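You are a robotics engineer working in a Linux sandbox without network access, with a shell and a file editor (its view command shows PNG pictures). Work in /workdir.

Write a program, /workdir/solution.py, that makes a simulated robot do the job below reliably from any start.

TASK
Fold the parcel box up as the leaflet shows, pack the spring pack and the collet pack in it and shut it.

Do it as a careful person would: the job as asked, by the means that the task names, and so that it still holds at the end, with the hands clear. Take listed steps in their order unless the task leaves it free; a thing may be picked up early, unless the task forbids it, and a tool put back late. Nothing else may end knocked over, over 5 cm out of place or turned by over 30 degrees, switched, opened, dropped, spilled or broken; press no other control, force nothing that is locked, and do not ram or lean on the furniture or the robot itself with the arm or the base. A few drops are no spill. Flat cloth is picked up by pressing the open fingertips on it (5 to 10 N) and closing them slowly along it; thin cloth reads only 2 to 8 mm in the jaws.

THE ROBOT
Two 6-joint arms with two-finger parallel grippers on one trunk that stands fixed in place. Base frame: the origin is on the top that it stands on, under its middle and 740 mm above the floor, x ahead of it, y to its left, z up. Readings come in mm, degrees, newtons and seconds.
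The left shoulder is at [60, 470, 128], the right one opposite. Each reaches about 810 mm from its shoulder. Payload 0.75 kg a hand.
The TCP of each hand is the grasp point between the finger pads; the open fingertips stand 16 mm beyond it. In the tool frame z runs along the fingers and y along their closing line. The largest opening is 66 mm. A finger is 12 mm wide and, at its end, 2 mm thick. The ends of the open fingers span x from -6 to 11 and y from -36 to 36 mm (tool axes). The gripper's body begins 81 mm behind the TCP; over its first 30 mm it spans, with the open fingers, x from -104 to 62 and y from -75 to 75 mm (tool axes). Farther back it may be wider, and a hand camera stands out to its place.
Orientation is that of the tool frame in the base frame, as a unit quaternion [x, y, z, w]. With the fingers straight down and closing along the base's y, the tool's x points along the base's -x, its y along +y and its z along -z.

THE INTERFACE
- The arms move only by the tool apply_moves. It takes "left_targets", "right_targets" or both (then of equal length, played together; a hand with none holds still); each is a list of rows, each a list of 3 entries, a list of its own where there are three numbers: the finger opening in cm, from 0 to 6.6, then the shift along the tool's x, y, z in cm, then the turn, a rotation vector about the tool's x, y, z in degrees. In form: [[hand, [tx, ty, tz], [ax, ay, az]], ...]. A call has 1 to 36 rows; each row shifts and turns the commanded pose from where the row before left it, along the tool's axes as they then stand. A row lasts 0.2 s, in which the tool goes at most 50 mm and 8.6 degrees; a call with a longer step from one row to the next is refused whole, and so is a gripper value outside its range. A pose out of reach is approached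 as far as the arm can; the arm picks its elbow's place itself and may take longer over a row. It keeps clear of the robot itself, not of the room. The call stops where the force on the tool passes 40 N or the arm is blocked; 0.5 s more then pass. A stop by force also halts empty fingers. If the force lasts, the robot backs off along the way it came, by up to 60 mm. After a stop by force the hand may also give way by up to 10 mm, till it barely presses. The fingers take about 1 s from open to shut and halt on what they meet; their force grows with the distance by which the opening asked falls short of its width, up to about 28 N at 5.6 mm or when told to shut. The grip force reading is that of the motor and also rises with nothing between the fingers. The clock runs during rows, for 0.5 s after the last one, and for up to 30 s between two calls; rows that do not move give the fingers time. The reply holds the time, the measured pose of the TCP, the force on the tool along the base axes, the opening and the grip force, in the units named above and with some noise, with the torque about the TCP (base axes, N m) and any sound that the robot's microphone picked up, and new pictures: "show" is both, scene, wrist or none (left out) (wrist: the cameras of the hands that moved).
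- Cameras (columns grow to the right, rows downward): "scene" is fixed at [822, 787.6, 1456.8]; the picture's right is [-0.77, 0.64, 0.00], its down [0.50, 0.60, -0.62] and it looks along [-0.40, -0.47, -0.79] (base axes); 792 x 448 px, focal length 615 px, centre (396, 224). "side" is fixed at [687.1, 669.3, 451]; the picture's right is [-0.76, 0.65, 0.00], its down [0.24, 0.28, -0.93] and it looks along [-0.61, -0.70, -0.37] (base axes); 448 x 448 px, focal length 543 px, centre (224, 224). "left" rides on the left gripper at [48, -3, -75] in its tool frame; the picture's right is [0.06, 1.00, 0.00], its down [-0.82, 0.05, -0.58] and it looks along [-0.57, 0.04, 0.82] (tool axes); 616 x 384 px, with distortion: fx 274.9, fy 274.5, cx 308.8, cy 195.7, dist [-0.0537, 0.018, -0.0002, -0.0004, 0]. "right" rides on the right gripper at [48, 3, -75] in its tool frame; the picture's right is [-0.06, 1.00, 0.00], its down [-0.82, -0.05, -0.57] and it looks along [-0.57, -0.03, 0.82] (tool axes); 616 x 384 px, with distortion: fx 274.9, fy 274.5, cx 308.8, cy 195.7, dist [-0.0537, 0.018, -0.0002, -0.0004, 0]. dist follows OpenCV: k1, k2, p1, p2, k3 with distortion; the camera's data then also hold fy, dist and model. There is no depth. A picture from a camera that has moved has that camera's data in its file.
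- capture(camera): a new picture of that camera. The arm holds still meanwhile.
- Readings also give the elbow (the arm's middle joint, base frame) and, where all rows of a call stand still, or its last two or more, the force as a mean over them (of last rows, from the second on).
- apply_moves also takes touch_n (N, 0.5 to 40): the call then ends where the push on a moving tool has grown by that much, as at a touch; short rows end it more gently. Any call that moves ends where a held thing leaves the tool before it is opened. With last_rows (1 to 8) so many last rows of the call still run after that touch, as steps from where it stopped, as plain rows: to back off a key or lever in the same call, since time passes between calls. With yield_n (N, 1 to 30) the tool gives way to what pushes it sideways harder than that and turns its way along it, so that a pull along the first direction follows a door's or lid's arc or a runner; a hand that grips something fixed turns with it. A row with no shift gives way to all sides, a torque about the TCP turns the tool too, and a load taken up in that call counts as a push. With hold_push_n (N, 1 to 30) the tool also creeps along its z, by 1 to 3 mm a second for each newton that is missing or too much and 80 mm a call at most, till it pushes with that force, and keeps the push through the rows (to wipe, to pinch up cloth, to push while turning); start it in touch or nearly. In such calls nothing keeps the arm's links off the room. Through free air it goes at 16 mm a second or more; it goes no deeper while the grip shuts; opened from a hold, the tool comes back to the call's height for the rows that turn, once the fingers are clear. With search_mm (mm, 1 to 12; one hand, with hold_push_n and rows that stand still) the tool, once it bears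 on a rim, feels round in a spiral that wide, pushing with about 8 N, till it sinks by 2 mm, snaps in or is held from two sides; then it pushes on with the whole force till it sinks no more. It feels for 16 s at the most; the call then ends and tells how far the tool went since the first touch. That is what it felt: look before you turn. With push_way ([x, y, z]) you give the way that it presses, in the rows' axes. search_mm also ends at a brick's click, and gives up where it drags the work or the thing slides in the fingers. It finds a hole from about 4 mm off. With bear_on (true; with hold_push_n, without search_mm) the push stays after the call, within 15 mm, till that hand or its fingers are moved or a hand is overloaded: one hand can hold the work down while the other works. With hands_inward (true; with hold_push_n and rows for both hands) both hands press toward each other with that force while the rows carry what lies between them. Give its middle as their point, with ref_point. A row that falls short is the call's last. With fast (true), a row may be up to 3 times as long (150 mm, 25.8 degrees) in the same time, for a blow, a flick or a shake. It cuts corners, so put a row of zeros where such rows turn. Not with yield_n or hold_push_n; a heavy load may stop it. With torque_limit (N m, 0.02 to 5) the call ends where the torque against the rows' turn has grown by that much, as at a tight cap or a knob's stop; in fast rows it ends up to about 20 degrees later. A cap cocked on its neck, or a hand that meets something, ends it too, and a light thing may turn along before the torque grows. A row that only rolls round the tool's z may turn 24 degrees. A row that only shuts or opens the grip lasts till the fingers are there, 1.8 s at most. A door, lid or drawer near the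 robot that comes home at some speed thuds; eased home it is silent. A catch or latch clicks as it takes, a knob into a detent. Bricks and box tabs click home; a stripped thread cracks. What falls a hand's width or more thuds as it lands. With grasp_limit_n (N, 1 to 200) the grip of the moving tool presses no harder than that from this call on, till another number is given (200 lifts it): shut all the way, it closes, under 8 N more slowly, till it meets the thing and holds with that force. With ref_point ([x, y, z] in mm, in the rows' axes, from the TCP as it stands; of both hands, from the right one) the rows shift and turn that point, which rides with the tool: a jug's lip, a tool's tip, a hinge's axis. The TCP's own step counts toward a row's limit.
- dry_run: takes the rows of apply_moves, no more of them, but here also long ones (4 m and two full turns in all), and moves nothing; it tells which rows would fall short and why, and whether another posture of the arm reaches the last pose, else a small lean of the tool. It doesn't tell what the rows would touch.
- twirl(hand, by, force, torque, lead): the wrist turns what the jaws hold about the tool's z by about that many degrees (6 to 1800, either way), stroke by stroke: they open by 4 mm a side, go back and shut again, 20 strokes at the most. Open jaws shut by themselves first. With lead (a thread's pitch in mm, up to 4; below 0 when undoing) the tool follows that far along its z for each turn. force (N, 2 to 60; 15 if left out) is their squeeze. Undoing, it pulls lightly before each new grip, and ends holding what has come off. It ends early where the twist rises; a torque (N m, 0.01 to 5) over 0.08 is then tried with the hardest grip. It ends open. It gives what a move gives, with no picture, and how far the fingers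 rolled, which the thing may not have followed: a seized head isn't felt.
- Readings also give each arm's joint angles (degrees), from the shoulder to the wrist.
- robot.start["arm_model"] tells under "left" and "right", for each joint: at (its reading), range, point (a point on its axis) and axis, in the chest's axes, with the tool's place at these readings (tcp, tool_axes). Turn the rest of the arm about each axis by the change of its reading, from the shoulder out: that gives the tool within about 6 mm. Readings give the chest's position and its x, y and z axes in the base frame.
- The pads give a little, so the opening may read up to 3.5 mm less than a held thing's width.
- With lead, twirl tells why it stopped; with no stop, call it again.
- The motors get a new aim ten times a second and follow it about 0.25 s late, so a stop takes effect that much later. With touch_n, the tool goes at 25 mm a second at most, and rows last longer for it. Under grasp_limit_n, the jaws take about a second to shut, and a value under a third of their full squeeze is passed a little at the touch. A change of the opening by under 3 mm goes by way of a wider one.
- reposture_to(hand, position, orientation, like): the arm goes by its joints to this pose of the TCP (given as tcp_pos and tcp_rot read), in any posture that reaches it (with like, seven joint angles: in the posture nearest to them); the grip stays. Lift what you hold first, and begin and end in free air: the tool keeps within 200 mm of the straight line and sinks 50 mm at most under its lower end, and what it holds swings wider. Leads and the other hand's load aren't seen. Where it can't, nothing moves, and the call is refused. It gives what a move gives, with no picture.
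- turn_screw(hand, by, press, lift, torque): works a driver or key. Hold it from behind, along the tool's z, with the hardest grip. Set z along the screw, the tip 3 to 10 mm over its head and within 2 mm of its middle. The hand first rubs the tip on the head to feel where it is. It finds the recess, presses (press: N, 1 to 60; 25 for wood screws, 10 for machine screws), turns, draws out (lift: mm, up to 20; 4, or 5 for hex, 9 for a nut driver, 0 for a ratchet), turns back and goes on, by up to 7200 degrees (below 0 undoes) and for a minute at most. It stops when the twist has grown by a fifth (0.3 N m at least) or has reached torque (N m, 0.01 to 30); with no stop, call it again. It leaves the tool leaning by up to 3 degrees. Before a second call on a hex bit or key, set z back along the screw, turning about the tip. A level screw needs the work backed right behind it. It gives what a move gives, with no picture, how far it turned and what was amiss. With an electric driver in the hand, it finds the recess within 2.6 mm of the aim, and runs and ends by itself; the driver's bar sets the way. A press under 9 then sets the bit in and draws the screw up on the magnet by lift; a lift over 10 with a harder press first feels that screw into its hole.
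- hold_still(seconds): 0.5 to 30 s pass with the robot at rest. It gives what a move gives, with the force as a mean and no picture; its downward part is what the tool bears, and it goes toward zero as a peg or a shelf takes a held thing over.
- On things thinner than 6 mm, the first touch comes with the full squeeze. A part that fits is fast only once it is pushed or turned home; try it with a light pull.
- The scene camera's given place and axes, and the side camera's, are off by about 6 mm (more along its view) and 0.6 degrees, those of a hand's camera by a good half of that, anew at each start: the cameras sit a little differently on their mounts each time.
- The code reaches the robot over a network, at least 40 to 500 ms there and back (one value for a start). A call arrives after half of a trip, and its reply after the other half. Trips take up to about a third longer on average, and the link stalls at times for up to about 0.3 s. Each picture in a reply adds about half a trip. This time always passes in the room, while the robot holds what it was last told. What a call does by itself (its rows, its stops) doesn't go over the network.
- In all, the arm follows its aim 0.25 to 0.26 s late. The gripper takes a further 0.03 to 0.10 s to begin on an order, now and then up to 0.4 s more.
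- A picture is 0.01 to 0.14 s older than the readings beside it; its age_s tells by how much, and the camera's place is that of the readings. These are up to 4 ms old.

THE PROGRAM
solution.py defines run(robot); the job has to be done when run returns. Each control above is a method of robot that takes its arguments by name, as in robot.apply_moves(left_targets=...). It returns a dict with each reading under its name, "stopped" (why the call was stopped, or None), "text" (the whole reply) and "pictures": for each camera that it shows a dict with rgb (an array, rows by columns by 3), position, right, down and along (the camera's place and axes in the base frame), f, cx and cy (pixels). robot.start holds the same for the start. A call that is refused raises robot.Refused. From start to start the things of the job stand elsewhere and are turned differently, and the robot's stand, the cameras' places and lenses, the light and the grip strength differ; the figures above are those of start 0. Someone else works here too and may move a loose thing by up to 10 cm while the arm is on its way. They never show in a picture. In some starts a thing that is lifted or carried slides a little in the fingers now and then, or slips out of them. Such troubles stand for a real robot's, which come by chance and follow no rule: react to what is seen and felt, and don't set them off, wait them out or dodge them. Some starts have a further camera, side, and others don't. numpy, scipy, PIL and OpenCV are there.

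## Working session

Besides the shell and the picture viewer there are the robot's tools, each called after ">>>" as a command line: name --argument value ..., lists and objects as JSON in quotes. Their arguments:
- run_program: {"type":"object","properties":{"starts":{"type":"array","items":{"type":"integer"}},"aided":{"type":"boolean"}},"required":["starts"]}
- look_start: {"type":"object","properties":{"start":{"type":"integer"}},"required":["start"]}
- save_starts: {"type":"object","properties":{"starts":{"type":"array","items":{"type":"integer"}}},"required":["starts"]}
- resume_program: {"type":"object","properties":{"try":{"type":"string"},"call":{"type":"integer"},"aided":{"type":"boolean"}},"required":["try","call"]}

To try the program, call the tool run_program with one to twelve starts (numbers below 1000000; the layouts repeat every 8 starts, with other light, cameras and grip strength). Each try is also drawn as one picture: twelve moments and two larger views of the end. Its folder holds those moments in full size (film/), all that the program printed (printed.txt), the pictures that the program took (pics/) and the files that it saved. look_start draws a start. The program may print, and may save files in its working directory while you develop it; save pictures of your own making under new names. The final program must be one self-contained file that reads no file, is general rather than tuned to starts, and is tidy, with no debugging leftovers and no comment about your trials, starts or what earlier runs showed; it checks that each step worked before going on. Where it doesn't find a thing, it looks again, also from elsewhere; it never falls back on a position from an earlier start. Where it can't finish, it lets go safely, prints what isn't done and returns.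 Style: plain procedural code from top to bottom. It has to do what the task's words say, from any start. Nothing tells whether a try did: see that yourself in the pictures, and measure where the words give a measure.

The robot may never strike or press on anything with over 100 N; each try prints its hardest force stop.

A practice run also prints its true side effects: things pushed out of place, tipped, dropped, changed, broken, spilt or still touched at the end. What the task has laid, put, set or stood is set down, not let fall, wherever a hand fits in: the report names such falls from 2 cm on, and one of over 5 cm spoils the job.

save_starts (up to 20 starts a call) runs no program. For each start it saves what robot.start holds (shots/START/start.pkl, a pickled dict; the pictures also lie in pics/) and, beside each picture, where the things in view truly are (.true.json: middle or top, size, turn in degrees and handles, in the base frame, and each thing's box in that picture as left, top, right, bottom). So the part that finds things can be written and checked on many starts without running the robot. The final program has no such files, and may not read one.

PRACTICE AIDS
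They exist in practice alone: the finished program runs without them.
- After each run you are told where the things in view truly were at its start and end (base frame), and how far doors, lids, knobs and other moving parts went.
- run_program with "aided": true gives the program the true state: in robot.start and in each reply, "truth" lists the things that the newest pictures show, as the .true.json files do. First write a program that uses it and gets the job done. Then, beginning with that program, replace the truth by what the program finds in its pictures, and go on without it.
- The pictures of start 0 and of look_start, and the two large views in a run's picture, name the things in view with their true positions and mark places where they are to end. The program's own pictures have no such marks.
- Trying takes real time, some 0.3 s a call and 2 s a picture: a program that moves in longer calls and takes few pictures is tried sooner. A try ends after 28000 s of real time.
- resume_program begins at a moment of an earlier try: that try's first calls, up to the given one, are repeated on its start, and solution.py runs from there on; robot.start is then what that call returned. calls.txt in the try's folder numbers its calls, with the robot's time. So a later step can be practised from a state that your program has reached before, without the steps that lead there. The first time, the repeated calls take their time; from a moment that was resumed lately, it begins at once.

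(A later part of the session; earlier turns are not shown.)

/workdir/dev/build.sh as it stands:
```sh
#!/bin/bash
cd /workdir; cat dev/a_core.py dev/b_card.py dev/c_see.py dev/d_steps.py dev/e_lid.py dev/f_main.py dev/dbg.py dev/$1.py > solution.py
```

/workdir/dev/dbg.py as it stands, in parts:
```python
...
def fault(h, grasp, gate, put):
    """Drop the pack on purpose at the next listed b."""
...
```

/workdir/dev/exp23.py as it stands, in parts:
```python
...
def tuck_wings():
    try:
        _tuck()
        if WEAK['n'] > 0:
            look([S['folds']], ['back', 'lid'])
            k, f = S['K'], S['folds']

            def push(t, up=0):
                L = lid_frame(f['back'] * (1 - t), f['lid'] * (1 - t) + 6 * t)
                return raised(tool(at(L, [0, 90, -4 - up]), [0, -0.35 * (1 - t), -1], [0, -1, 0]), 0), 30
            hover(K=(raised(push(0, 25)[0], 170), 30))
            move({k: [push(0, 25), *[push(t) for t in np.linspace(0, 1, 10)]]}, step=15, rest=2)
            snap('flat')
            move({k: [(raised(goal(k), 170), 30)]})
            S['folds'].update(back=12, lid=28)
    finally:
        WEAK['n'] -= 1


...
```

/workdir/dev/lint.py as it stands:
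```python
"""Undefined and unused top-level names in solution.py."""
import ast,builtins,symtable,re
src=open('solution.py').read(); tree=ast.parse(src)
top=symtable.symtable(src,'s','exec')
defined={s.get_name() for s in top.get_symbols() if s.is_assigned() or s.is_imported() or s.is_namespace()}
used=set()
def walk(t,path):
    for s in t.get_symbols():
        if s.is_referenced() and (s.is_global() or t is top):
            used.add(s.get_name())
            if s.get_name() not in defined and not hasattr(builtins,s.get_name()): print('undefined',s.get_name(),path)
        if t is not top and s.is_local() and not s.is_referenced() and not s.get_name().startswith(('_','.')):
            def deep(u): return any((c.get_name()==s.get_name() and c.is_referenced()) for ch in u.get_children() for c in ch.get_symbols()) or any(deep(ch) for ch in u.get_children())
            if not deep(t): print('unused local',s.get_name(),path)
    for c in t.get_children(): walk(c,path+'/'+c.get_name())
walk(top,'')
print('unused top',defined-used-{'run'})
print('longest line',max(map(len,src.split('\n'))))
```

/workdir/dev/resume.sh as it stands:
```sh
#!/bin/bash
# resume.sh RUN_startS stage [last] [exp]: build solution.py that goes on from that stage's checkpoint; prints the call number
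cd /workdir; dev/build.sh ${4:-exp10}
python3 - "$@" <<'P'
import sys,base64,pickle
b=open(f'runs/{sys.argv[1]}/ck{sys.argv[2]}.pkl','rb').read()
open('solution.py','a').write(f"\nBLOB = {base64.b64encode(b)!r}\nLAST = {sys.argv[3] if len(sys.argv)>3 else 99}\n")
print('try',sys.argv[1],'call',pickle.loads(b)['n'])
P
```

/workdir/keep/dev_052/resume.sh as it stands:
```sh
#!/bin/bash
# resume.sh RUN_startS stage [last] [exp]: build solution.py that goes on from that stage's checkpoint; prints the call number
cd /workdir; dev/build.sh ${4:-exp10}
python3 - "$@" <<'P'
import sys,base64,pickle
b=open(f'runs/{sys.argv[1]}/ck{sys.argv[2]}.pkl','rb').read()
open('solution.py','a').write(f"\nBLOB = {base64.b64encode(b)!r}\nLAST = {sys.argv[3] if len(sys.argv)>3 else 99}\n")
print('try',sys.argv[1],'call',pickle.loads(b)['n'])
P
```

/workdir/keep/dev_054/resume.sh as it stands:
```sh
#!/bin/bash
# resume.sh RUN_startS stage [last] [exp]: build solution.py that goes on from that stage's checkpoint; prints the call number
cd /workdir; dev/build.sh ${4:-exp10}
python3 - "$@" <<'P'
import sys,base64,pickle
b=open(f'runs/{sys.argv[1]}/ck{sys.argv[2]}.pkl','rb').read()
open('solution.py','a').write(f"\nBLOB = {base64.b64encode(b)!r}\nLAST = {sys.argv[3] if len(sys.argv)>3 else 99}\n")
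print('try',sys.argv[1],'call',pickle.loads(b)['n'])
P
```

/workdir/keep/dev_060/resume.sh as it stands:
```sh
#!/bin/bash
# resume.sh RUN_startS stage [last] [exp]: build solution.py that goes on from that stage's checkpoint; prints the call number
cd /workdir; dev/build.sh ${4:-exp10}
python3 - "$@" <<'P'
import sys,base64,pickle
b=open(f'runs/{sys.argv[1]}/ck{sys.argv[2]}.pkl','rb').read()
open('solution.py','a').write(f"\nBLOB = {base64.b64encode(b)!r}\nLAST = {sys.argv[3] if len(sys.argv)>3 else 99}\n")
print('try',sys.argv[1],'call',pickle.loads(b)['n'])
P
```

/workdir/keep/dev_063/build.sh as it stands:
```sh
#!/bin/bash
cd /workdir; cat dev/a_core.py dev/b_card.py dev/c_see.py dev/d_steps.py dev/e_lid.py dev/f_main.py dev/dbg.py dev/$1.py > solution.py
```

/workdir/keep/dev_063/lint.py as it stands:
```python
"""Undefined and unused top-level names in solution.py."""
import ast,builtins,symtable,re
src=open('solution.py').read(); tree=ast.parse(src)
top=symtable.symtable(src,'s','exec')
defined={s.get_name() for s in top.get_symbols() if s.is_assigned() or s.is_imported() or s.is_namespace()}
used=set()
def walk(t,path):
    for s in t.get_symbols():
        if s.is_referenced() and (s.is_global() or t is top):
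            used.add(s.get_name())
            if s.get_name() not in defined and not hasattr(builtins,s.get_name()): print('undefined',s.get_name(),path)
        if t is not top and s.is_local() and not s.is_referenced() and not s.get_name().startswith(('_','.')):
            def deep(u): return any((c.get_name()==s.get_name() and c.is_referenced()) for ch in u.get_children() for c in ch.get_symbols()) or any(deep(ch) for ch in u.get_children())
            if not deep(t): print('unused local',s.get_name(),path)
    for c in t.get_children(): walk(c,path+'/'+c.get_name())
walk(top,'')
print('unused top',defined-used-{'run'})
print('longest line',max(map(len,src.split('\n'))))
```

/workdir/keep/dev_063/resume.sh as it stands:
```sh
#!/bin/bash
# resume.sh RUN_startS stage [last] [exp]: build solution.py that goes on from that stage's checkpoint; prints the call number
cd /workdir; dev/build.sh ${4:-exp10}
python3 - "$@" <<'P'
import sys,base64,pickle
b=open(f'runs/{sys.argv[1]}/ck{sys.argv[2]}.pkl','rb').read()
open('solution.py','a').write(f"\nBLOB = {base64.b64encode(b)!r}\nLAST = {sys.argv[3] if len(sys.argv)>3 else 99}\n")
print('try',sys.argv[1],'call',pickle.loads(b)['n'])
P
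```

>>> resume_program --try "063_start69" --call 333 --aided true

```text
start 69: the program ran to its end; ended at 1057 s after 76 calls; force stops 0; side effects: none; picture: runs/076_start69/film.png
truly, at the start (base frame, mm): parcel box middle [212.0, 14.0, 2.0], turned -169.0 degrees; spring pack middle [4.0, 331.0, 9.0], turned 149.0 degrees; parcel box inside top [212.0, 12.0, 3.0], turned -169.0 degrees; collet pack middle [189.0, 345.0, 9.0], turned -164.0 degrees; parcel box lid flap middle [280.0, -334.0, 2.0], turned to 0.0 degrees (shut 90.0, open 0.0); parcel box left front ear middle [304.0, 157.0, 2.0], turned to -0.0 degrees (shut 90.0, open 0.0); parcel box left lid wing middle [364.0, -206.0, 2.0], turned to 0.0 degrees (shut 90.0, open 0.0); parcel box inner wall middle [177.0, 193.0, 2.0], turned to -0.0 degrees (shut 90.0, open 0.0); parcel box lid middle [258.0, -223.0, 2.0], turned to 0.0 degrees (shut 90.0, open 0.0); parcel box wall top middle [182.0, 164.0, 2.0], turned to -0.0 degrees (shut 90.0, open 0.0); parcel box front wall middle [188.0, 135.0, 2.0], turned to -0.0 degrees (shut 90.0, open 0.0); parcel box right lid wing middle [153.0, -247.0, 2.0], turned to 0.0 degrees (shut 90.0, open 0.0); parcel box left side middle [328.0, 36.0, 2.0], turned to 0.0 degrees (shut 90.0, open 0.0); parcel box left back ear middle [351.0, -84.0, 2.0], turned to 0.0 degrees (shut 90.0, open 0.0); parcel box right front ear middle [72.0, 111.0, 2.0], turned to -0.0 degrees (shut 90.0, open 0.0); parcel box back wall middle [235.0, -107.0, 2.0], turned to -0.0 degrees (shut 90.0, open 0.0)
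truly, at the end (base frame, mm): parcel box middle [232.0, 72.0, 2.0], turned -177.0 degrees; spring pack middle [235.0, 38.0, 12.0], turned -176.0 degrees; parcel box inside top [232.0, 71.0, 3.0], turned -177.0 degrees; collet pack middle [232.0, 107.0, 12.0], turned -178.0 degrees; parcel box wall top middle [227.0, 166.0, 55.0], turned to 84.9 degrees (shut 90.0, open 0.0); parcel box front wall middle [227.0, 169.0, 28.0], turned to 89.5 degrees (shut 90.0, open 0.0); parcel box inner wall middle [227.0, 162.0, 29.0], turned to 94.3 degrees (shut 90.0, open 0.0); parcel box back wall middle [238.0, -24.0, 28.0], turned to 90.5 degrees (shut 90.0, open 0.0); parcel box lid flap middle [227.0, 159.0, 27.0], turned to 89.2 degrees (shut 90.0, open 0.0); parcel box left back ear middle [300.0, -17.0, 28.0], turned to 90.0 degrees (shut 90.0, open 0.0); parcel box right back ear middle [176.0, -24.0, 28.0], turned to 90.0 degrees (shut 90.0, open 0.0); parcel box lid middle [233.0, 68.0, 52.0], turned to 91.2 degrees (shut 90.0, open 0.0); parcel box left lid wing middle [320.0, 76.0, 31.0], turned to 88.0 degrees (shut 90.0, open 0.0); parcel box left side middle [324.0, 78.0, 28.0], turned to 89.4 degrees (shut 90.0, open 0.0); parcel box right lid wing middle [145.0, 66.0, 31.0], turned to 88.0 degrees (shut 90.0, open 0.0); parcel box right side middle [141.0, 67.0, 28.0], turned to 89.4 degrees (shut 90.0, open 0.0)
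truly, parts that move: parcel box lid flap turns from 90 (shut) to 0 (open) degrees: 0 at the start, 0 to 121.8 on the way, 89.2 at the end; parcel box left front ear turns from 90 (shut) to 0 (open) degrees: -0 at the start, -0 to 90 on the way, 89.6 at the end; parcel box left lid wing turns from 90 (shut) to 0 (open) degrees: 0 at the start, 0 to 99.8 on the way, 88 at the end; parcel box inner wall turns from 90 (shut) to 0 (open) degrees: -0 at the start, -0 to 97.3 on the way, 94.3 at the end; parcel box lid turns from 90 (shut) to 0 (open) degrees: 0 at the start, -1.2 to 91.2 on the way, 91.2 at the end; parcel box wall top turns from 90 (shut) to 0 (open) degrees: -0 at the start, -0 to 84.9 on the way, 84.9 at the end; parcel box front wall turns from 90 (shut) to 0 (open) degrees: -0 at the start, -0 to 89.6 on the way, 89.5 at the end; parcel box right lid wing turns from 90 (shut) to 0 (open) degrees: 0 at the start, 0 to 101.6 on the way, 88 at the end
Trouble with tucking the wings in: the right hand cannot reach its place.
DONE
```

```bash
cd /workdir; cat runs/$(ls runs | tail -1)/story.txt | cut -c1-200
```

```text
[2] t=879 look q0.51 [229.1  62.4] err[0.3 0.5 0. ] moved[ 0.1 -1.9 -0.1] | back=25 e++=90 e+-=82 e-+=90 e--=82 flap=61 front=90 inner=96 top=83 w+=54 w-=54
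-- 16 tucking the wings in 355
  beside   [ 1.2 -1.8  0.3] t0 back=90 lid=23 w+=54 w-=54 [-123  124    7] [116 149  29] [ 58 149  -2]
  half     [ 4.4 -1.7  3.3] t0 back=90 lid=22 w+=60 w-=81 [-99 124  15] [105 144  26] [ 45 147  -2]
  squeezed [ 4.7 -1.   3. ] t0 back=90 lid=22 w+=63 w-=92 [-90 124  16] [104 145  26] [ 44 147  -2]
  lowered  [11.4 30.8  8.4] t0 back=90 lid=42 w+=61 w-=85 [-97 107  34] [102 116  24] [ 42 132   1]
[24] t=934 look q0.52 [204.6  92. ] err[-0.6  0.3 -0.2] moved[-24.5  28.7  -1.6] back:37 lid:18/18 | e+-=84 lid=18 w+=54 w-=54
Trouble with tucking the wings in: the right hand cannot reach its place.
    in tuck_wings:1743 hover:712 move:278 solve:310
[34] t=951 look q0.51 [204.7  91.9] err[-0.5  0.3 -0.1] moved[ 0.6 -0.3  0.2] back:37 lid:18/18 w+:54/54 w-:55/54 |
[41] t=972 look q0.50 [224.2  63.1] err[-0.1  0.  -0.1] moved[-1.7 -2.9 -0.7] |
  beside   [-0.  -1.7  0.1] t0 back=84 lid=32 w+=54 w-=54 [-123  127    7] [117 152  30] [ 59 152  -2]
  half     [2.3 0.  3.3] t0 back=83 lid=31 w+=63 w-=83 [-98 127  14] [103 149  26] [ 44 150  -2]
  squeezed [-6.3  4.1  5.3] t0 back=82 lid=32 w+=95 w-=99 [-87 127  15] [ 87 147  24] [ 26 149  -3]
  lowered  [-6.4  4.8  6.7] t3 back=82 lid=64 w+=100 w-=102 [-81 134  27] [ 91 145  33] [ 32 153   4]
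[63] t=1027 look q0.52 [227.6  68.4] err[ 0.   1.3 -0. ] moved[3.4 4.  4.4] back:90/86 lid:60/65 w+:87/87 w-:87/87 | back=86 w+=87 w-=87
-- 17 shutting the lid 416
  [68] flap [-0.2 -0.5 -0.3]  back=90 flap=118 lid=71
      l at[-32.6  63.6 107.5] off[ 2.1  2.4 -0.6] F[2.4 0.  4. ] g26.3
      r at[-30.7 -99.3  44.9] off[ 2.3 -4.  -1.2] F[ -1.6 -13.5  -1.1] g49.7
  [70] lid82 [-0.1  0.7 -0.4]  flap=122 lid=80
      l at[-32.9  68.7  73. ] off[ 0.9 -0.2 -0.4] F[-1.   4.   4.4] g26.4
  [73] home [-0.3  1.3 -0.3]  flap=89 lid=91
      l at[-34.5  88.8  42.4] off[ 0.1 -2.9  2.5] F[-0.1 -2.7  7.4] g50.7
[76] t=1057 look q0.62 [226.6  70.3] err[-0.6  0.7 -0.2] moved[-0.3  1.3 -0.3] lid:92/91 flap:89/89 |
DONE
```

```bash
cd /workdir; sed -i 's/raised(push(0, 25)\[0\], 170)/raised(push(0, 45)[0], 100)/; s/\[0, -0.35 \* (1 - t), -1\]/[0, 0, -1]/; s/move({k: \[push(0, 25), /move({k: [push(0, 45), /; s/at(L, \[0, 90, -4 - up\])/at(L, [0, 110, -4 - up])/' dev/exp23.py; dev/resume.sh 064_start69 16 99 exp23
```

```text
try 064_start69 call 353
```

>>> resume_program --try "063_start69" --call 333 --aided true

```text
start 69: the program ran to its end; ended at 1083 s after 85 calls; force stops 0; side effects: none; picture: runs/077_start69/film.png
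truly, at the start (base frame, mm): parcel box middle [212.0, 14.0, 2.0], turned -169.0 degrees; spring pack middle [4.0, 331.0, 9.0], turned 149.0 degrees; parcel box inside top [212.0, 12.0, 3.0], turned -169.0 degrees; collet pack middle [189.0, 345.0, 9.0], turned -164.0 degrees; parcel box lid flap middle [280.0, -334.0, 2.0], turned to 0.0 degrees (shut 90.0, open 0.0); parcel box left front ear middle [304.0, 157.0, 2.0], turned to -0.0 degrees (shut 90.0, open 0.0); parcel box left lid wing middle [364.0, -206.0, 2.0], turned to 0.0 degrees (shut 90.0, open 0.0); parcel box inner wall middle [177.0, 193.0, 2.0], turned to -0.0 degrees (shut 90.0, open 0.0); parcel box lid middle [258.0, -223.0, 2.0], turned to 0.0 degrees (shut 90.0, open 0.0); parcel box wall top middle [182.0, 164.0, 2.0], turned to -0.0 degrees (shut 90.0, open 0.0); parcel box front wall middle [188.0, 135.0, 2.0], turned to -0.0 degrees (shut 90.0, open 0.0); parcel box right lid wing middle [153.0, -247.0, 2.0], turned to 0.0 degrees (shut 90.0, open 0.0); parcel box left side middle [328.0, 36.0, 2.0], turned to 0.0 degrees (shut 90.0, open 0.0); parcel box left back ear middle [351.0, -84.0, 2.0], turned to 0.0 degrees (shut 90.0, open 0.0); parcel box right front ear middle [72.0, 111.0, 2.0], turned to -0.0 degrees (shut 90.0, open 0.0); parcel box back wall middle [235.0, -107.0, 2.0], turned to -0.0 degrees (shut 90.0, open 0.0)
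truly, at the end (base frame, mm): parcel box middle [233.0, 74.0, 2.0], turned -175.0 degrees; spring pack middle [238.0, 40.0, 12.0], turned -175.0 degrees; parcel box inside top [233.0, 73.0, 3.0], turned -175.0 degrees; collet pack middle [232.0, 108.0, 12.0], turned -175.0 degrees; parcel box wall top middle [224.0, 167.0, 55.0], turned to 86.2 degrees (shut 90.0, open 0.0); parcel box front wall middle [224.0, 171.0, 28.0], turned to 89.5 degrees (shut 90.0, open 0.0); parcel box inner wall middle [225.0, 164.0, 29.0], turned to 93.0 degrees (shut 90.0, open 0.0); parcel box lid flap middle [225.0, 160.0, 27.0], turned to 89.0 degrees (shut 90.0, open 0.0); parcel box back wall middle [242.0, -22.0, 28.0], turned to 90.4 degrees (shut 90.0, open 0.0); parcel box left back ear middle [304.0, -13.0, 28.0], turned to 90.0 degrees (shut 90.0, open 0.0); parcel box right back ear middle [180.0, -24.0, 28.0], turned to 90.0 degrees (shut 90.0, open 0.0); parcel box lid middle [234.0, 70.0, 52.0], turned to 91.3 degrees (shut 90.0, open 0.0); parcel box left lid wing middle [321.0, 81.0, 31.0], turned to 88.0 degrees (shut 90.0, open 0.0); parcel box left side middle [325.0, 83.0, 28.0], turned to 89.4 degrees (shut 90.0, open 0.0); parcel box right lid wing middle [146.0, 64.0, 31.0], turned to 88.0 degrees (shut 90.0, open 0.0); parcel box right side middle [142.0, 66.0, 28.0], turned to 89.4 degrees (shut 90.0, open 0.0)
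truly, parts that move: parcel box lid flap turns from 90 (shut) to 0 (open) degrees: 0 at the start, 0 to 127.3 on the way, 89 at the end; parcel box left front ear turns from 90 (shut) to 0 (open) degrees: -0 at the start, -0 to 90 on the way, 89.6 at the end; parcel box left lid wing turns from 90 (shut) to 0 (open) degrees: 0 at the start, 0 to 96.6 on the way, 88 at the end; parcel box inner wall turns from 90 (shut) to 0 (open) degrees: -0 at the start, -0 to 97.2 on the way, 93 at the end; parcel box lid turns from 90 (shut) to 0 (open) degrees: 0 at the start, -1.2 to 91.3 on the way, 91.3 at the end; parcel box wall top turns from 90 (shut) to 0 (open) degrees: -0 at the start, -0 to 86.2 on the way, 86.2 at the end; parcel box front wall turns from 90 (shut) to 0 (open) degrees: -0 at the start, -0 to 89.6 on the way, 89.5 at the end; parcel box right lid wing turns from 90 (shut) to 0 (open) degrees: 0 at the start, 0 to 102.9 on the way, 88 at the end
DONE
```

```bash
cd /workdir; cat runs/$(ls runs | tail -1)/story.txt | cut -c1-200
```

```text
[2] t=879 look q0.51 [229.1  62.4] err[0.2 0.5 0. ] moved[ 0.1 -1.9 -0.1] | back=25 e++=90 e+-=82 e-+=90 e--=82 flap=61 front=90 inner=96 top=83 w+=54 w-=54
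-- 16 tucking the wings in 355
  beside   [ 0.1 -1.5  0.3] t0 back=90 lid=23 w+=54 w-=54 [-123  124    7] [117 149  29] [ 59 149  -3]
  half     [ 4.5 -0.5  3.5] t0 back=90 lid=22 w+=60 w-=80 [-100  123   16] [105 144  26] [ 45 146  -2]
  squeezed [4.3 0.5 3.9] t0 back=90 lid=21 w+=62 w-=90 [-91 125  16] [104 143  25] [ 44 146  -3]
  lowered  [12.2 29.3  7.7] t0 back=90 lid=42 w+=61 w-=84 [-97 107  34] [101 120  25] [ 42 134   1]
[24] t=933 look q0.54 [207.3  91. ] err[-0.6 -0.2 -0.1] moved[-21.9  28.2  -1.3] back:37 lid:18/18 | e+-=84 lid=18 w+=54 w-=54
  [27] flat [ 0.6 -0.   0.2]  back=-0 e+-=73 e--=73 lid=7
[30] t=947 look q0.52 [207.6  91.4] err[-0.2  0.3 -0.1] moved[0.6 0.2 0.1] back:1 lid:10/11 w+:53/54 w-:56/54 | lid=11
[37] t=968 look q0.49 [224.9  65.3] err[-0.3  1.  -0.2] moved[-0.8 -1.8 -0.3] |
  [49] leant [ 0.2 -0.8 -0.1]  back=14 e+-=91 e--=94 lid=22
  [51] lifted [-0.4 -0.2 -0.2]  back=28 e+-=105 e--=103
  [54] left [-0.4 -0.  -0.2]  e+-=84 e--=87
  beside   [-0.3 -1.9 -0. ] t0 back=82 lid=34 w+=54 w-=54 [-122  129    9] [118 153  30] [ 60 152  -2]
  half     [2.9 0.1 4.3] t0 back=81 lid=33 w+=63 w-=83 [-99 130  18] [103 150  26] [ 43 151  -2]
  squeezed [-6.9  3.4  6. ] t0 back=80 lid=34 w+=94 w-=101 [-86 130  17] [ 87 148  24] [ 27 150  -2]
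  lowered  [-7.4  2.7  8.1] t4 back=80 lid=65 w+=97 w-=103 [-78 139  31] [ 94 146  34] [ 35 156   6]
[72] t=1053 look q0.55 [228.7  68. ] err[-0.3  0.7 -0.2] moved[4.1 2.  6.2] back:90/85 lid:61/67 w+:87/87 w-:87/87 | back=85 w+=87 w-=87
-- 17 shutting the lid 425
  [77] flap [-0.2  2.9 -0.3]  back=88 flap=120 lid=73
      l at[-32.5  64.1 106.8] off[ 2.1  2.9 -1.4] F[ 1.2 -0.5  2.9] g26.5
      r at[-30.1 -97.8  45.5] off[ 3.2 -2.7 -0.5] F[-0.3 -9.1 -1.1] g49.7
  [79] lid82 [-0.1  3.5 -0.3]  flap=127 lid=80
      l at[-32.5  68.8  73.3] off[ 1.1 -0.2 -0.2] F[1.  0.8 4.9] g26.5
  [82] home [-0.5  3.8 -0.1]  back=90 flap=89 lid=91
      l at[-32.8  90.2  41.9] off[ 1.7 -1.6  2.1] F[ 2.6 -2.5  6.5] g50.9
[85] t=1083 look q0.61 [227.3  72.2] err[-0.5  0.6 -0.1] moved[-0.5  3.8 -0.1] lid:92/91 flap:89/89 |
DONE
```

```bash
cd /workdir
mkdir -p keep/dev_078; cp dev/*.py dev/*.sh keep/dev_078/; dev/build.sh exp10; python3 dev/lint.py | head; for l in 0 7; do FROM=16 python3 dev/mock.py $l | tail -4 | cut -c1-160; done
```

```text
unused local start /play
unused local sense /make_rims
unused local way /make_rims
unused local box /all_panels
unused local folds /all_panels
unused local used /fit_edges
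unused local offsets /fit_edges
unused local poses /fit_edges/offsets
unused local creases /fit_state
unused local views /locate
26 tuck_flap:1389 l.rail-lid=5 l.rail-flap=5 l.cam-flap=7
27 go_to_rest:1410 l.fing-lid=0 l.fing-flap=0
DONE
calls 27 time 77
26 tuck_flap:1389 r.rail-lid=5 r.rail-flap=5 r.cam-flap=7
27 go_to_rest:1410 r.fing-lid=0 r.fing-flap=0
DONE
calls 27 time 77
```

>>> run_program --starts '[70,71,72,73,74,75,76,77,78,79,80,81]' --aided true

```text
start 70: the program ran to its end; ended at 934 s after 361 calls; force stops 0; side effects: none; picture: runs/078_start70/film.png
truly, at the start (base frame, mm): parcel box middle [201.0, 37.0, 2.0], turned -166.0 degrees; spring pack middle [-2.0, 275.0, 9.0], turned 139.0 degrees; parcel box inside top [202.0, 35.0, 3.0], turned -166.0 degrees; collet pack middle [223.0, 327.0, 9.0], turned 151.0 degrees; parcel box lid flap middle [285.0, -308.0, 2.0], turned to 0.0 degrees (shut 90.0, open 0.0); parcel box left front ear middle [287.0, 184.0, 2.0], turned to -0.0 degrees (shut 90.0, open 0.0); parcel box inner wall middle [158.0, 214.0, 2.0], turned to -0.0 degrees (shut 90.0, open 0.0); parcel box left lid wing middle [364.0, -175.0, 2.0], turned to 0.0 degrees (shut 90.0, open 0.0); parcel box wall top middle [165.0, 186.0, 2.0], turned to -0.0 degrees (shut 90.0, open 0.0); parcel box lid middle [259.0, -197.0, 2.0], turned to 0.0 degrees (shut 90.0, open 0.0); parcel box front wall middle [172.0, 157.0, 2.0], turned to -0.0 degrees (shut 90.0, open 0.0); parcel box right lid wing middle [155.0, -226.0, 2.0], turned to 0.0 degrees (shut 90.0, open 0.0); parcel box left side middle [316.0, 65.0, 2.0], turned to 0.0 degrees (shut 90.0, open 0.0); parcel box right front ear middle [57.0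, 128.0, 2.0], turned to -0.0 degrees (shut 90.0, open 0.0)
truly, at the end (base frame, mm): parcel box middle [234.0, 79.0, 2.0], turned -174.0 degrees; spring pack middle [238.0, 44.0, 12.0], turned -173.0 degrees; parcel box inside top [235.0, 77.0, 3.0], turned -174.0 degrees; collet pack middle [231.0, 113.0, 12.0], turned -174.0 degrees; parcel box wall top middle [225.0, 172.0, 55.0], turned to 84.4 degrees (shut 90.0, open 0.0); parcel box front wall middle [224.0, 175.0, 28.0], turned to 89.5 degrees (shut 90.0, open 0.0); parcel box inner wall middle [225.0, 168.0, 29.0], turned to 94.8 degrees (shut 90.0, open 0.0); parcel box lid flap middle [226.0, 165.0, 29.0], turned to 89.7 degrees (shut 90.0, open 0.0); parcel box left front ear middle [287.0, 178.0, 28.0], turned to 89.6 degrees (shut 90.0, open 0.0); parcel box back wall middle [244.0, -17.0, 28.0], turned to 90.5 degrees (shut 90.0, open 0.0); parcel box left back ear middle [306.0, -7.0, 28.0], turned to 90.0 degrees (shut 90.0, open 0.0); parcel box right front ear middle [163.0, 166.0, 28.0], turned to 89.6 degrees (shut 90.0, open 0.0); parcel box right back ear middle [182.0, -20.0, 28.0], turned to 90.0 degrees (shut 90.0, open 0.0); parcel box lid middle [235.0, 75.0, 53.0], turned to 90.6 degrees (shut 90.0, open 0.0); parcel box left lid wing middle [322.0, 87.0, 32.0], turned to 88.0 degrees (shut 90.0, open 0.0); parcel box left side middle [326.0, 88.0, 28.0], turned to 89.3 degrees (shut 90.0, open 0.0)
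truly, parts that move: parcel box lid flap turns from 90 (shut) to 0 (open) degrees: 0 at the start, -11.9 to 127.4 on the way, 89.7 at the end; parcel box left front ear turns from 90 (shut) to 0 (open) degrees: -0 at the start, -1.4 to 139.4 on the way, 89.6 at the end; parcel box inner wall turns from 90 (shut) to 0 (open) degrees: -0 at the start, -0 to 100.5 on the way, 94.8 at the end; parcel box left lid wing turns from 90 (shut) to 0 (open) degrees: 0 at the start, 0 to 108.5 on the way, 88 at the end; parcel box wall top turns from 90 (shut) to 0 (open) degrees: -0 at the start, -0.4 to 97.2 on the way, 84.4 at the end; parcel box lid turns from 90 (shut) to 0 (open) degrees: 0 at the start, -1.5 to 90.6 on the way, 90.6 at the end; parcel box front wall turns from 90 (shut) to 0 (open) degrees: -0 at the start, -1 to 97.4 on the way, 89.5 at the end; parcel box right lid wing turns from 90 (shut) to 0 (open) degrees: 0 at the start, -0.1 to 107.8 on the way, 88 at the end
DONE

start 71: the program ran to its end; ended at 164 s after 51 calls; force stops 0; side effects: none; picture: runs/078_start71/film.png
truly, at the start (base frame, mm): parcel box middle [158.0, 7.0, 2.0], turned -3.0 degrees; spring pack middle [270.0, -292.0, 9.0], turned -15.0 degrees; parcel box inside top [158.0, 8.0, 3.0], turned -3.0 degrees; collet pack middle [34.0, -340.0, 9.0], turned 22.0 degrees; parcel box lid flap middle [174.0, 361.0, 2.0], turned to 0.0 degrees (shut 90.0, open 0.0); parcel box right lid wing middle [276.0, 246.0, 2.0], turned to 0.0 degrees (shut 90.0, open 0.0); parcel box right front ear middle [270.0, -121.0, 2.0], turned to -0.0 degrees (shut 90.0, open 0.0); parcel box inner wall middle [150.0, -176.0, 2.0], turned to -0.0 degrees (shut 90.0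, open 0.0); parcel box wall top middle [151.0, -146.0, 2.0], turned to -0.0 degrees (shut 90.0, open 0.0); parcel box lid middle [168.0, 248.0, 2.0], turned to 0.0 degrees (shut 90.0, open 0.0); parcel box front wall middle [152.0, -117.0, 2.0], turned to -0.0 degrees (shut 90.0, open 0.0); leaflet middle [475.0, -22.0, 133.0], turned -86.0 degrees; parcel box right back ear middle [281.0, 124.0, 2.0], turned to 0.0 degrees (shut 90.0, open 0.0)
truly, at the end (base frame, mm): parcel box middle [158.0, 7.0, 2.0], turned -3.0 degrees; spring pack middle [270.0, -292.0, 9.0], turned -15.0 degrees; parcel box inside top [158.0, 8.0, 3.0], turned -3.0 degrees; collet pack middle [34.0, -340.0, 9.0], turned 22.0 degrees; parcel box right lid wing middle [276.0, 246.0, 2.0], turned to 0.0 degrees (shut 90.0, open 0.0); parcel box lid middle [168.0, 248.0, 2.0], turned to 0.0 degrees (shut 90.0, open 0.0); parcel box inner wall middle [150.0, -176.0, 2.0], turned to -0.0 degrees (shut 90.0, open 0.0); parcel box right back ear middle [281.0, 124.0, 2.0], turned to 0.0 degrees (shut 90.0, open 0.0); parcel box right front ear middle [270.0, -121.0, 2.0], turned to -0.0 degrees (shut 90.0, open 0.0); parcel box wall top middle [151.0, -146.0, 2.0], turned to -0.0 degrees (shut 90.0, open 0.0); parcel box back wall middle [163.0, 130.0, 2.0], turned to -0.0 degrees (shut 90.0, open 0.0); parcel box front wall middle [152.0, -117.0, 2.0], turned to -0.0 degrees (shut 90.0, open 0.0); parcel box lid flap middle [174.0, 361.0, 2.0], turned to 0.0 degrees (shut 90.0, open 0.0); parcel box left lid wing middle [61.0, 256.0, 2.0], turned to 0.0 degrees (shut 90.0, open 0.0); parcel box left back ear middle [45.0, 134.0, 2.0], turned to 0.0 degrees (shut 90.0, open 0.0); parcel box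 right side middle [276.0, 1.0, 2.0], turned to 0.0 degrees (shut 90.0, open 0.0)
truly, parts that move: parcel box lid flap turns from 90 (shut) to 0 (open) degrees: 0 at the start, 0 to 0 on the way, 0 at the end; parcel box right lid wing turns from 90 (shut) to 0 (open) degrees: 0 at the start, 0 to 0 on the way, 0 at the end; parcel box right front ear turns from 90 (shut) to 0 (open) degrees: -0 at the start, -0 to -0 on the way, -0 at the end; parcel box inner wall turns from 90 (shut) to 0 (open) degrees: -0 at the start, -0 to -0 on the way, -0 at the end; parcel box wall top turns from 90 (shut) to 0 (open) degrees: -0 at the start, -0 to -0 on the way, -0 at the end; parcel box lid turns from 90 (shut) to 0 (open) degrees: 0 at the start, 0 to 0 on the way, 0 at the end; parcel box front wall turns from 90 (shut) to 0 (open) degrees: -0 at the start, -0 to -0 on the way, -0 at the end; parcel box right back ear turns from 90 (shut) to 0 (open) degrees: 0 at the start, 0 to 0 on the way, 0 at the end
Trouble with the survey: the views of the flat blank do not agree.
Trouble with the survey: the views of the flat blank do not agree.
Trouble with the survey: the views of the flat blank do not agree.
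STUCK the flat blank cannot be made out

start 72: the program ran to its end; ended at 996 s after 358 calls; force stops 0; side effects: none; picture: runs/078_start72/film.png
truly, at the start (base frame, mm): parcel box middle [166.0, -2.0, 2.0], turned 174.0 degrees; spring pack middle [79.0, 306.0, 9.0], turned -155.0 degrees; parcel box inside top [165.0, -4.0, 3.0], turned 174.0 degrees; collet pack middle [216.0, 252.0, 9.0], turned 161.0 degrees; parcel box left lid wing middle [249.0, -256.0, 2.0], turned to 0.0 degrees (shut 90.0, open 0.0); parcel box lid flap middle [130.0, -355.0, 2.0], turned to 0.0 degrees (shut 90.0, open 0.0); parcel box lid middle [142.0, -242.0, 2.0], turned to 0.0 degrees (shut 90.0, open 0.0); parcel box left back ear middle [271.0, -136.0, 2.0], turned to 0.0 degrees (shut 90.0, open 0.0); parcel box inner wall middle [184.0, 180.0, 2.0], turned to -0.0 degrees (shut 90.0, open 0.0); parcel box wall top middle [181.0, 150.0, 2.0], turned to -0.0 degrees (shut 90.0, open 0.0)
truly, at the end (base frame, mm): parcel box middle [234.0, 77.0, 2.0], turned -176.0 degrees; spring pack middle [236.0, 43.0, 12.0], turned -176.0 degrees; parcel box inside top [235.0, 75.0, 3.0], turned -176.0 degrees; collet pack middle [233.0, 111.0, 12.0], turned -176.0 degrees; parcel box wall top middle [228.0, 170.0, 55.0], turned to 83.2 degrees (shut 90.0, open 0.0); parcel box front wall middle [228.0, 173.0, 28.0], turned to 89.5 degrees (shut 90.0, open 0.0); parcel box inner wall middle [228.0, 166.0, 29.0], turned to 96.0 degrees (shut 90.0, open 0.0); parcel box back wall middle [241.0, -19.0, 28.0], turned to 90.5 degrees (shut 90.0, open 0.0); parcel box lid flap middle [228.0, 163.0, 28.0], turned to 89.4 degrees (shut 90.0, open 0.0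); parcel box left front ear middle [290.0, 174.0, 28.0], turned to 89.6 degrees (shut 90.0, open 0.0); parcel box left back ear middle [303.0, -12.0, 28.0], turned to 90.0 degrees (shut 90.0, open 0.0); parcel box right front ear middle [166.0, 166.0, 28.0], turned to 89.6 degrees (shut 90.0, open 0.0); parcel box right back ear middle [179.0, -21.0, 28.0], turned to 90.0 degrees (shut 90.0, open 0.0); parcel box lid middle [235.0, 72.0, 52.0], turned to 90.9 degrees (shut 90.0, open 0.0); parcel box left lid wing middle [322.0, 81.0, 31.0], turned to 88.0 degrees (shut 90.0, open 0.0); parcel box left side middle [326.0, 83.0, 28.0], turned to 89.4 degrees (shut 90.0, open 0.0)
truly, parts that move: parcel box left lid wing turns from 90 (shut) to 0 (open) degrees: 0 at the start, -0.3 to 108.4 on the way, 88 at the end; parcel box lid flap turns from 90 (shut) to 0 (open) degrees: 0 at the start, -10.4 to 126.1 on the way, 89.4 at the end; parcel box lid turns from 90 (shut) to 0 (open) degrees: 0 at the start, -1.5 to 90.9 on the way, 90.9 at the end; parcel box left back ear turns from 90 (shut) to 0 (open) degrees: 0 at the start, -1.4 to 139.6 on the way, 90 at the end; parcel box inner wall turns from 90 (shut) to 0 (open) degrees: -0 at the start, -0 to 100.4 on the way, 96 at the end; parcel box wall top turns from 90 (shut) to 0 (open) degrees: -0 at the start, -0.4 to 98.2 on the way, 83.2 at the end; parcel box front wall turns from 90 (shut) to 0 (open) degrees: -0 at the start, -0.6 to 97.2 on the way, 89.5 at the end; parcel box right lid wing turns from 90 (shut) to 0 (open) degrees: 0 at the start, 0 to 108.4 on the way, 88 at the end
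DONE

start 73: the program ran to its end; ended at 1041 s after 382 calls; force stops 0; side effects: none; picture: runs/078_start73/film.png
truly, at the start (base frame, mm): parcel box middle [255.0, -3.0, 2.0], turned -167.0 degrees; spring pack middle [13.0, 286.0, 9.0], turned 165.0 degrees; parcel box inside top [255.0, -5.0, 3.0], turned -167.0 degrees; collet pack middle [231.0, 302.0, 9.0], turned -177.0 degrees; parcel box left side middle [370.0, 24.0, 2.0], turned to 0.0 degrees (shut 90.0, open 0.0); parcel box front wall middle [226.0, 117.0, 2.0], turned to -0.0 degrees (shut 90.0, open 0.0); parcel box back wall middle [283.0, -123.0, 2.0], turned to -0.0 degrees (shut 90.0, open 0.0); parcel box left front ear middle [341.0, 144.0, 2.0], turned to -0.0 degrees (shut 90.0, open 0.0); parcel box left back ear middle [398.0, -95.0, 2.0], turned to 0.0 degrees (shut 90.0, open 0.0); parcel box wall top middle [219.0, 146.0, 2.0], turned to -0.0 degrees (shut 90.0, open 0.0); parcel box right side middle [140.0, -31.0, 2.0], turned to 0.0 degrees (shut 90.0, open 0.0); parcel box inner wall middle [212.0, 174.0, 2.0], turned to -0.0 degrees (shut 90.0, open 0.0); parcel box right front ear middle [111.0, 89.0, 2.0], turned to -0.0 degrees (shut 90.0, open 0.0); parcel box right back ear middle [169.0, -150.0, 2.0], turned to 0.0 degrees (shut 90.0, open 0.0); parcel box lid middle [311.0, -238.0, 2.0], turned to 0.0 degrees (shut 90.0, open 0.0); parcel box left lid wing middle [417.0, -216.0, 2.0], turned to 0.0 degrees (shut 90.0, open 0.0)
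truly, at the end (base frame, mm): parcel box middle [237.0, 77.0, 2.0], turned -176.0 degrees; spring pack middle [239.0, 44.0, 12.0], turned -175.0 degrees; parcel box inside top [237.0, 76.0, 3.0], turned -176.0 degrees; collet pack middle [236.0, 112.0, 12.0], turned -175.0 degrees; parcel box wall top middle [230.0, 171.0, 55.0], turned to 83.2 degrees (shut 90.0, open 0.0); parcel box front wall middle [230.0, 174.0, 28.0], turned to 89.5 degrees (shut 90.0, open 0.0); parcel box inner wall middle [230.0, 167.0, 29.0], turned to 96.0 degrees (shut 90.0, open 0.0); parcel box lid flap middle [230.0, 164.0, 29.0], turned to 89.8 degrees (shut 90.0, open 0.0); parcel box left front ear middle [292.0, 175.0, 28.0], turned to 89.6 degrees (shut 90.0, open 0.0); parcel box back wall middle [244.0, -19.0, 28.0], turned to 90.5 degrees (shut 90.0, open 0.0); parcel box left back ear middle [306.0, -11.0, 28.0], turned to 90.0 degrees (shut 90.0, open 0.0); parcel box right front ear middle [168.0, 166.0, 28.0], turned to 89.6 degrees (shut 90.0, open 0.0); parcel box right back ear middle [182.0, -20.0, 28.0], turned to 90.0 degrees (shut 90.0, open 0.0); parcel box lid middle [237.0, 73.0, 53.0], turned to 90.5 degrees (shut 90.0, open 0.0); parcel box left lid wing middle [325.0, 83.0, 32.0], turned to 88.0 degrees (shut 90.0, open 0.0); parcel box left side middle [329.0, 85.0, 28.0], turned to 89.3 degrees (shut 90.0, open 0.0)
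truly, parts that move: parcel box left side turns from 90 (shut) to 0 (open) degrees: 0 at the start, 0 to 91.5 on the way, 89.3 at the end; parcel box front wall turns from 90 (shut) to 0 (open) degrees: -0 at the start, -0 to 95.4 on the way, 89.5 at the end; parcel box back wall turns from 90 (shut) to 0 (open) degrees: -0 at the start, -0.9 to 90.5 on the way, 90.5 at the end; parcel box left front ear turns from 90 (shut) to 0 (open) degrees: -0 at the start, -0.8 to 138.1 on the way, 89.6 at the end; parcel box left back ear turns from 90 (shut) to 0 (open) degrees: 0 at the start, -0.8 to 140.1 on the way, 90 at the end; parcel box wall top turns from 90 (shut) to 0 (open) degrees: -0 at the start, -0.4 to 97.5 on the way, 83.2 at the end; parcel box right side turns from 90 (shut) to 0 (open) degrees: 0 at the start, 0 to 91.5 on the way, 89.3 at the end; parcel box inner wall turns from 90 (shut) to 0 (open) degrees: -0 at the start, -0 to 110.7 on the way, 96 at the end
DONE

start 74: the program ran to its end; ended at 895 s after 352 calls; force stops 0; side effects: none; picture: runs/078_start74/film.png
truly, at the start (base frame, mm): parcel box middle [190.0, -6.0, 2.0], turned 177.0 degrees; spring pack middle [42.0, 240.0, 9.0], turned -176.0 degrees; parcel box inside top [190.0, -8.0, 3.0], turned 177.0 degrees; collet pack middle [198.0, 307.0, 9.0], turned -153.0 degrees; parcel box left lid wing middle [284.0, -257.0, 2.0], turned to 0.0 degrees (shut 90.0, open 0.0); parcel box lid flap middle [170.0, -360.0, 2.0], turned to 0.0 degrees (shut 90.0, open 0.0); parcel box lid middle [176.0, -247.0, 2.0], turned to 0.0 degrees (shut 90.0, open 0.0); parcel box left back ear middle [301.0, -135.0, 2.0], turned to 0.0 degrees (shut 90.0, open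 0.0); parcel box inner wall middle [201.0, 176.0, 2.0], turned to -0.0 degrees (shut 90.0, open 0.0); parcel box left front ear middle [315.0, 110.0, 2.0], turned to -0.0 degrees (shut 90.0, open 0.0); parcel box wall top middle [199.0, 147.0, 2.0], turned to -0.0 degrees (shut 90.0, open 0.0); parcel box right lid wing middle [68.0, -244.0, 2.0], turned to 0.0 degrees (shut 90.0, open 0.0)
truly, at the end (base frame, mm): parcel box middle [228.0, 77.0, 2.0], turned -177.0 degrees; spring pack middle [229.0, 43.0, 12.0], turned -177.0 degrees; parcel box inside top [228.0, 76.0, 3.0], turned -177.0 degrees; collet pack middle [227.0, 111.0, 12.0], turned -177.0 degrees; parcel box wall top middle [223.0, 171.0, 55.0], turned to 83.6 degrees (shut 90.0, open 0.0); parcel box front wall middle [223.0, 174.0, 28.0], turned to 89.5 degrees (shut 90.0, open 0.0); parcel box inner wall middle [224.0, 167.0, 29.0], turned to 95.6 degrees (shut 90.0, open 0.0); parcel box left front ear middle [286.0, 173.0, 28.0], turned to 89.6 degrees (shut 90.0, open 0.0); parcel box lid flap middle [224.0, 164.0, 27.0], turned to 89.1 degrees (shut 90.0, open 0.0); parcel box back wall middle [232.0, -19.0, 28.0], turned to 90.4 degrees (shut 90.0, open 0.0); parcel box left back ear middle [295.0, -13.0, 28.0], turned to 90.0 degrees (shut 90.0, open 0.0); parcel box right front ear middle [161.0, 168.0, 28.0], turned to 89.6 degrees (shut 90.0, open 0.0); parcel box right back ear middle [170.0, -19.0, 28.0], turned to 90.0 degrees (shut 90.0, open 0.0); parcel box lid middle [228.0, 73.0, 52.0], turned to 91.2 degrees (shut 90.0, open 0.0); parcel box left lid wing middle [316.0, 80.0, 31.0], turned to 88.0 degrees (shut 90.0, open 0.0); parcel box left side middle [320.0, 82.0, 28.0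], turned to 89.4 degrees (shut 90.0, open 0.0)
truly, parts that move: parcel box left lid wing turns from 90 (shut) to 0 (open) degrees: 0 at the start, 0 to 107.9 on the way, 88 at the end; parcel box lid flap turns from 90 (shut) to 0 (open) degrees: 0 at the start, -11.3 to 127.6 on the way, 89.1 at the end; parcel box lid turns from 90 (shut) to 0 (open) degrees: 0 at the start, -1.5 to 91.2 on the way, 91.2 at the end; parcel box left back ear turns from 90 (shut) to 0 (open) degrees: 0 at the start, -1.1 to 139.7 on the way, 90 at the end; parcel box inner wall turns from 90 (shut) to 0 (open) degrees: -0 at the start, -0 to 100.4 on the way, 95.6 at the end; parcel box left front ear turns from 90 (shut) to 0 (open) degrees: -0 at the start, -1.1 to 140.2 on the way, 89.6 at the end; parcel box wall top turns from 90 (shut) to 0 (open) degrees: -0 at the start, -0.4 to 97.2 on the way, 83.6 at the end; parcel box right lid wing turns from 90 (shut) to 0 (open) degrees: 0 at the start, -0.1 to 108.1 on the way, 88 at the end
DONE

start 75: the program ran to its end; ended at 906 s after 364 calls; force stops 0; side effects: none; picture: runs/078_start75/film.png
truly, at the start (base frame, mm): parcel box middle [211.0, -2.0, 2.0], turned 173.0 degrees; spring pack middle [67.0, 313.0, 9.0], turned -155.0 degrees; parcel box inside top [210.0, -4.0, 3.0], turned 173.0 degrees; collet pack middle [200.0, 322.0, 9.0], turned -144.0 degrees; parcel box left lid wing middle [287.0, -258.0, 2.0], turned to 0.0 degrees (shut 90.0, open 0.0); parcel box lid flap middle [166.0, -354.0, 2.0], turned to 0.0 degrees (shut 90.0, open 0.0); parcel box inner wall middle [234.0, 179.0, 2.0], turned to -0.0 degrees (shut 90.0, open 0.0); parcel box lid middle [180.0,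 -241.0, 2.0], turned to 0.0 degrees (shut 90.0, open 0.0); parcel box wall top middle [230.0, 150.0, 2.0], turned to -0.0 degrees (shut 90.0, open 0.0); parcel box left back ear middle [312.0, -138.0, 2.0], turned to 0.0 degrees (shut 90.0, open 0.0); parcel box front wall middle [226.0, 120.0, 2.0], turned to -0.0 degrees (shut 90.0, open 0.0); parcel box left front ear middle [343.0, 105.0, 2.0], turned to -0.0 degrees (shut 90.0, open 0.0); parcel box right front ear middle [109.0, 134.0, 2.0], turned to -0.0 degrees (shut 90.0, open 0.0); parcel box back wall middle [195.0, -124.0, 2.0], turned to -0.0 degrees (shut 90.0, open 0.0); parcel box right lid wing middle [73.0, -231.0, 2.0], turned to 0.0 degrees (shut 90.0, open 0.0)
truly, at the end (base frame, mm): parcel box middle [235.0, 66.0, 2.0], turned 179.0 degrees; spring pack middle [67.0, 411.0, 9.0], turned -161.0 degrees; parcel box inside top [235.0, 64.0, 3.0], turned 179.0 degrees; collet pack middle [200.0, 322.0, 9.0], turned -144.0 degrees; parcel box lid middle [233.0, -163.0, 61.0], turned to -1.0 degrees (shut 90.0, open 0.0); parcel box left lid wing middle [332.0, -160.0, 78.0], turned to 55.1 degrees (shut 90.0, open 0.0); parcel box lid flap middle [232.0, -248.0, 120.0], turned to 60.6 degrees (shut 90.0, open 0.0); parcel box right lid wing middle [134.0, -158.0, 78.0], turned to 54.7 degrees (shut 90.0, open 0.0); parcel box wall top middle [236.0, 159.0, 55.0], turned to 83.3 degrees (shut 90.0, open 0.0); parcel box front wall middle [236.0, 163.0, 28.0], turned to 89.5 degrees (shut 90.0, open 0.0); parcel box back wall middle [234.0, -55.0, 13.0], turned to 24.9 degrees (shut 90.0, open 0.0); parcel box left back ear middle [297.0, -32.0, 29.0], turned to 81.6 degrees (shut 90.0, open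 0.0); parcel box inner wall middle [236.0, 156.0, 29.0], turned to 95.9 degrees (shut 90.0, open 0.0); parcel box left front ear middle [299.0, 158.0, 29.0], turned to 89.9 degrees (shut 90.0, open 0.0); parcel box right back ear middle [171.0, -31.0, 29.0], turned to 81.6 degrees (shut 90.0, open 0.0); parcel box right front ear middle [173.0, 160.0, 29.0], turned to 89.9 degrees (shut 90.0, open 0.0)
truly, parts that move: parcel box left lid wing turns from 90 (shut) to 0 (open) degrees: 0 at the start, 0 to 109.1 on the way, 55.1 at the end; parcel box lid flap turns from 90 (shut) to 0 (open) degrees: 0 at the start, -10.8 to 119.3 on the way, 60.6 at the end; parcel box inner wall turns from 90 (shut) to 0 (open) degrees: -0 at the start, -0 to 100.4 on the way, 95.9 at the end; parcel box lid turns from 90 (shut) to 0 (open) degrees: 0 at the start, -1.7 to 14.2 on the way, -1 at the end; parcel box wall top turns from 90 (shut) to 0 (open) degrees: -0 at the start, -0.4 to 97.6 on the way, 83.3 at the end; parcel box left back ear turns from 90 (shut) to 0 (open) degrees: 0 at the start, -1.4 to 139.3 on the way, 81.6 at the end; parcel box front wall turns from 90 (shut) to 0 (open) degrees: -0 at the start, -0 to 95.9 on the way, 89.5 at the end; parcel box left front ear turns from 90 (shut) to 0 (open) degrees: -0 at the start, -1.3 to 140.5 on the way, 89.9 at the end
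Trouble with packing the spring pack: the spring pack lies out of reach, under the arm's base.
Trouble with packing the spring pack: the spring pack lies out of reach, under the arm's base.
Trouble with packing the spring pack: the spring pack lies out of reach, under the arm's base.
Trouble with packing the spring pack: the spring pack lies out of reach, under the arm's base.
Trouble with packing the spring pack: the spring pack lies out of reach, under the arm's base.
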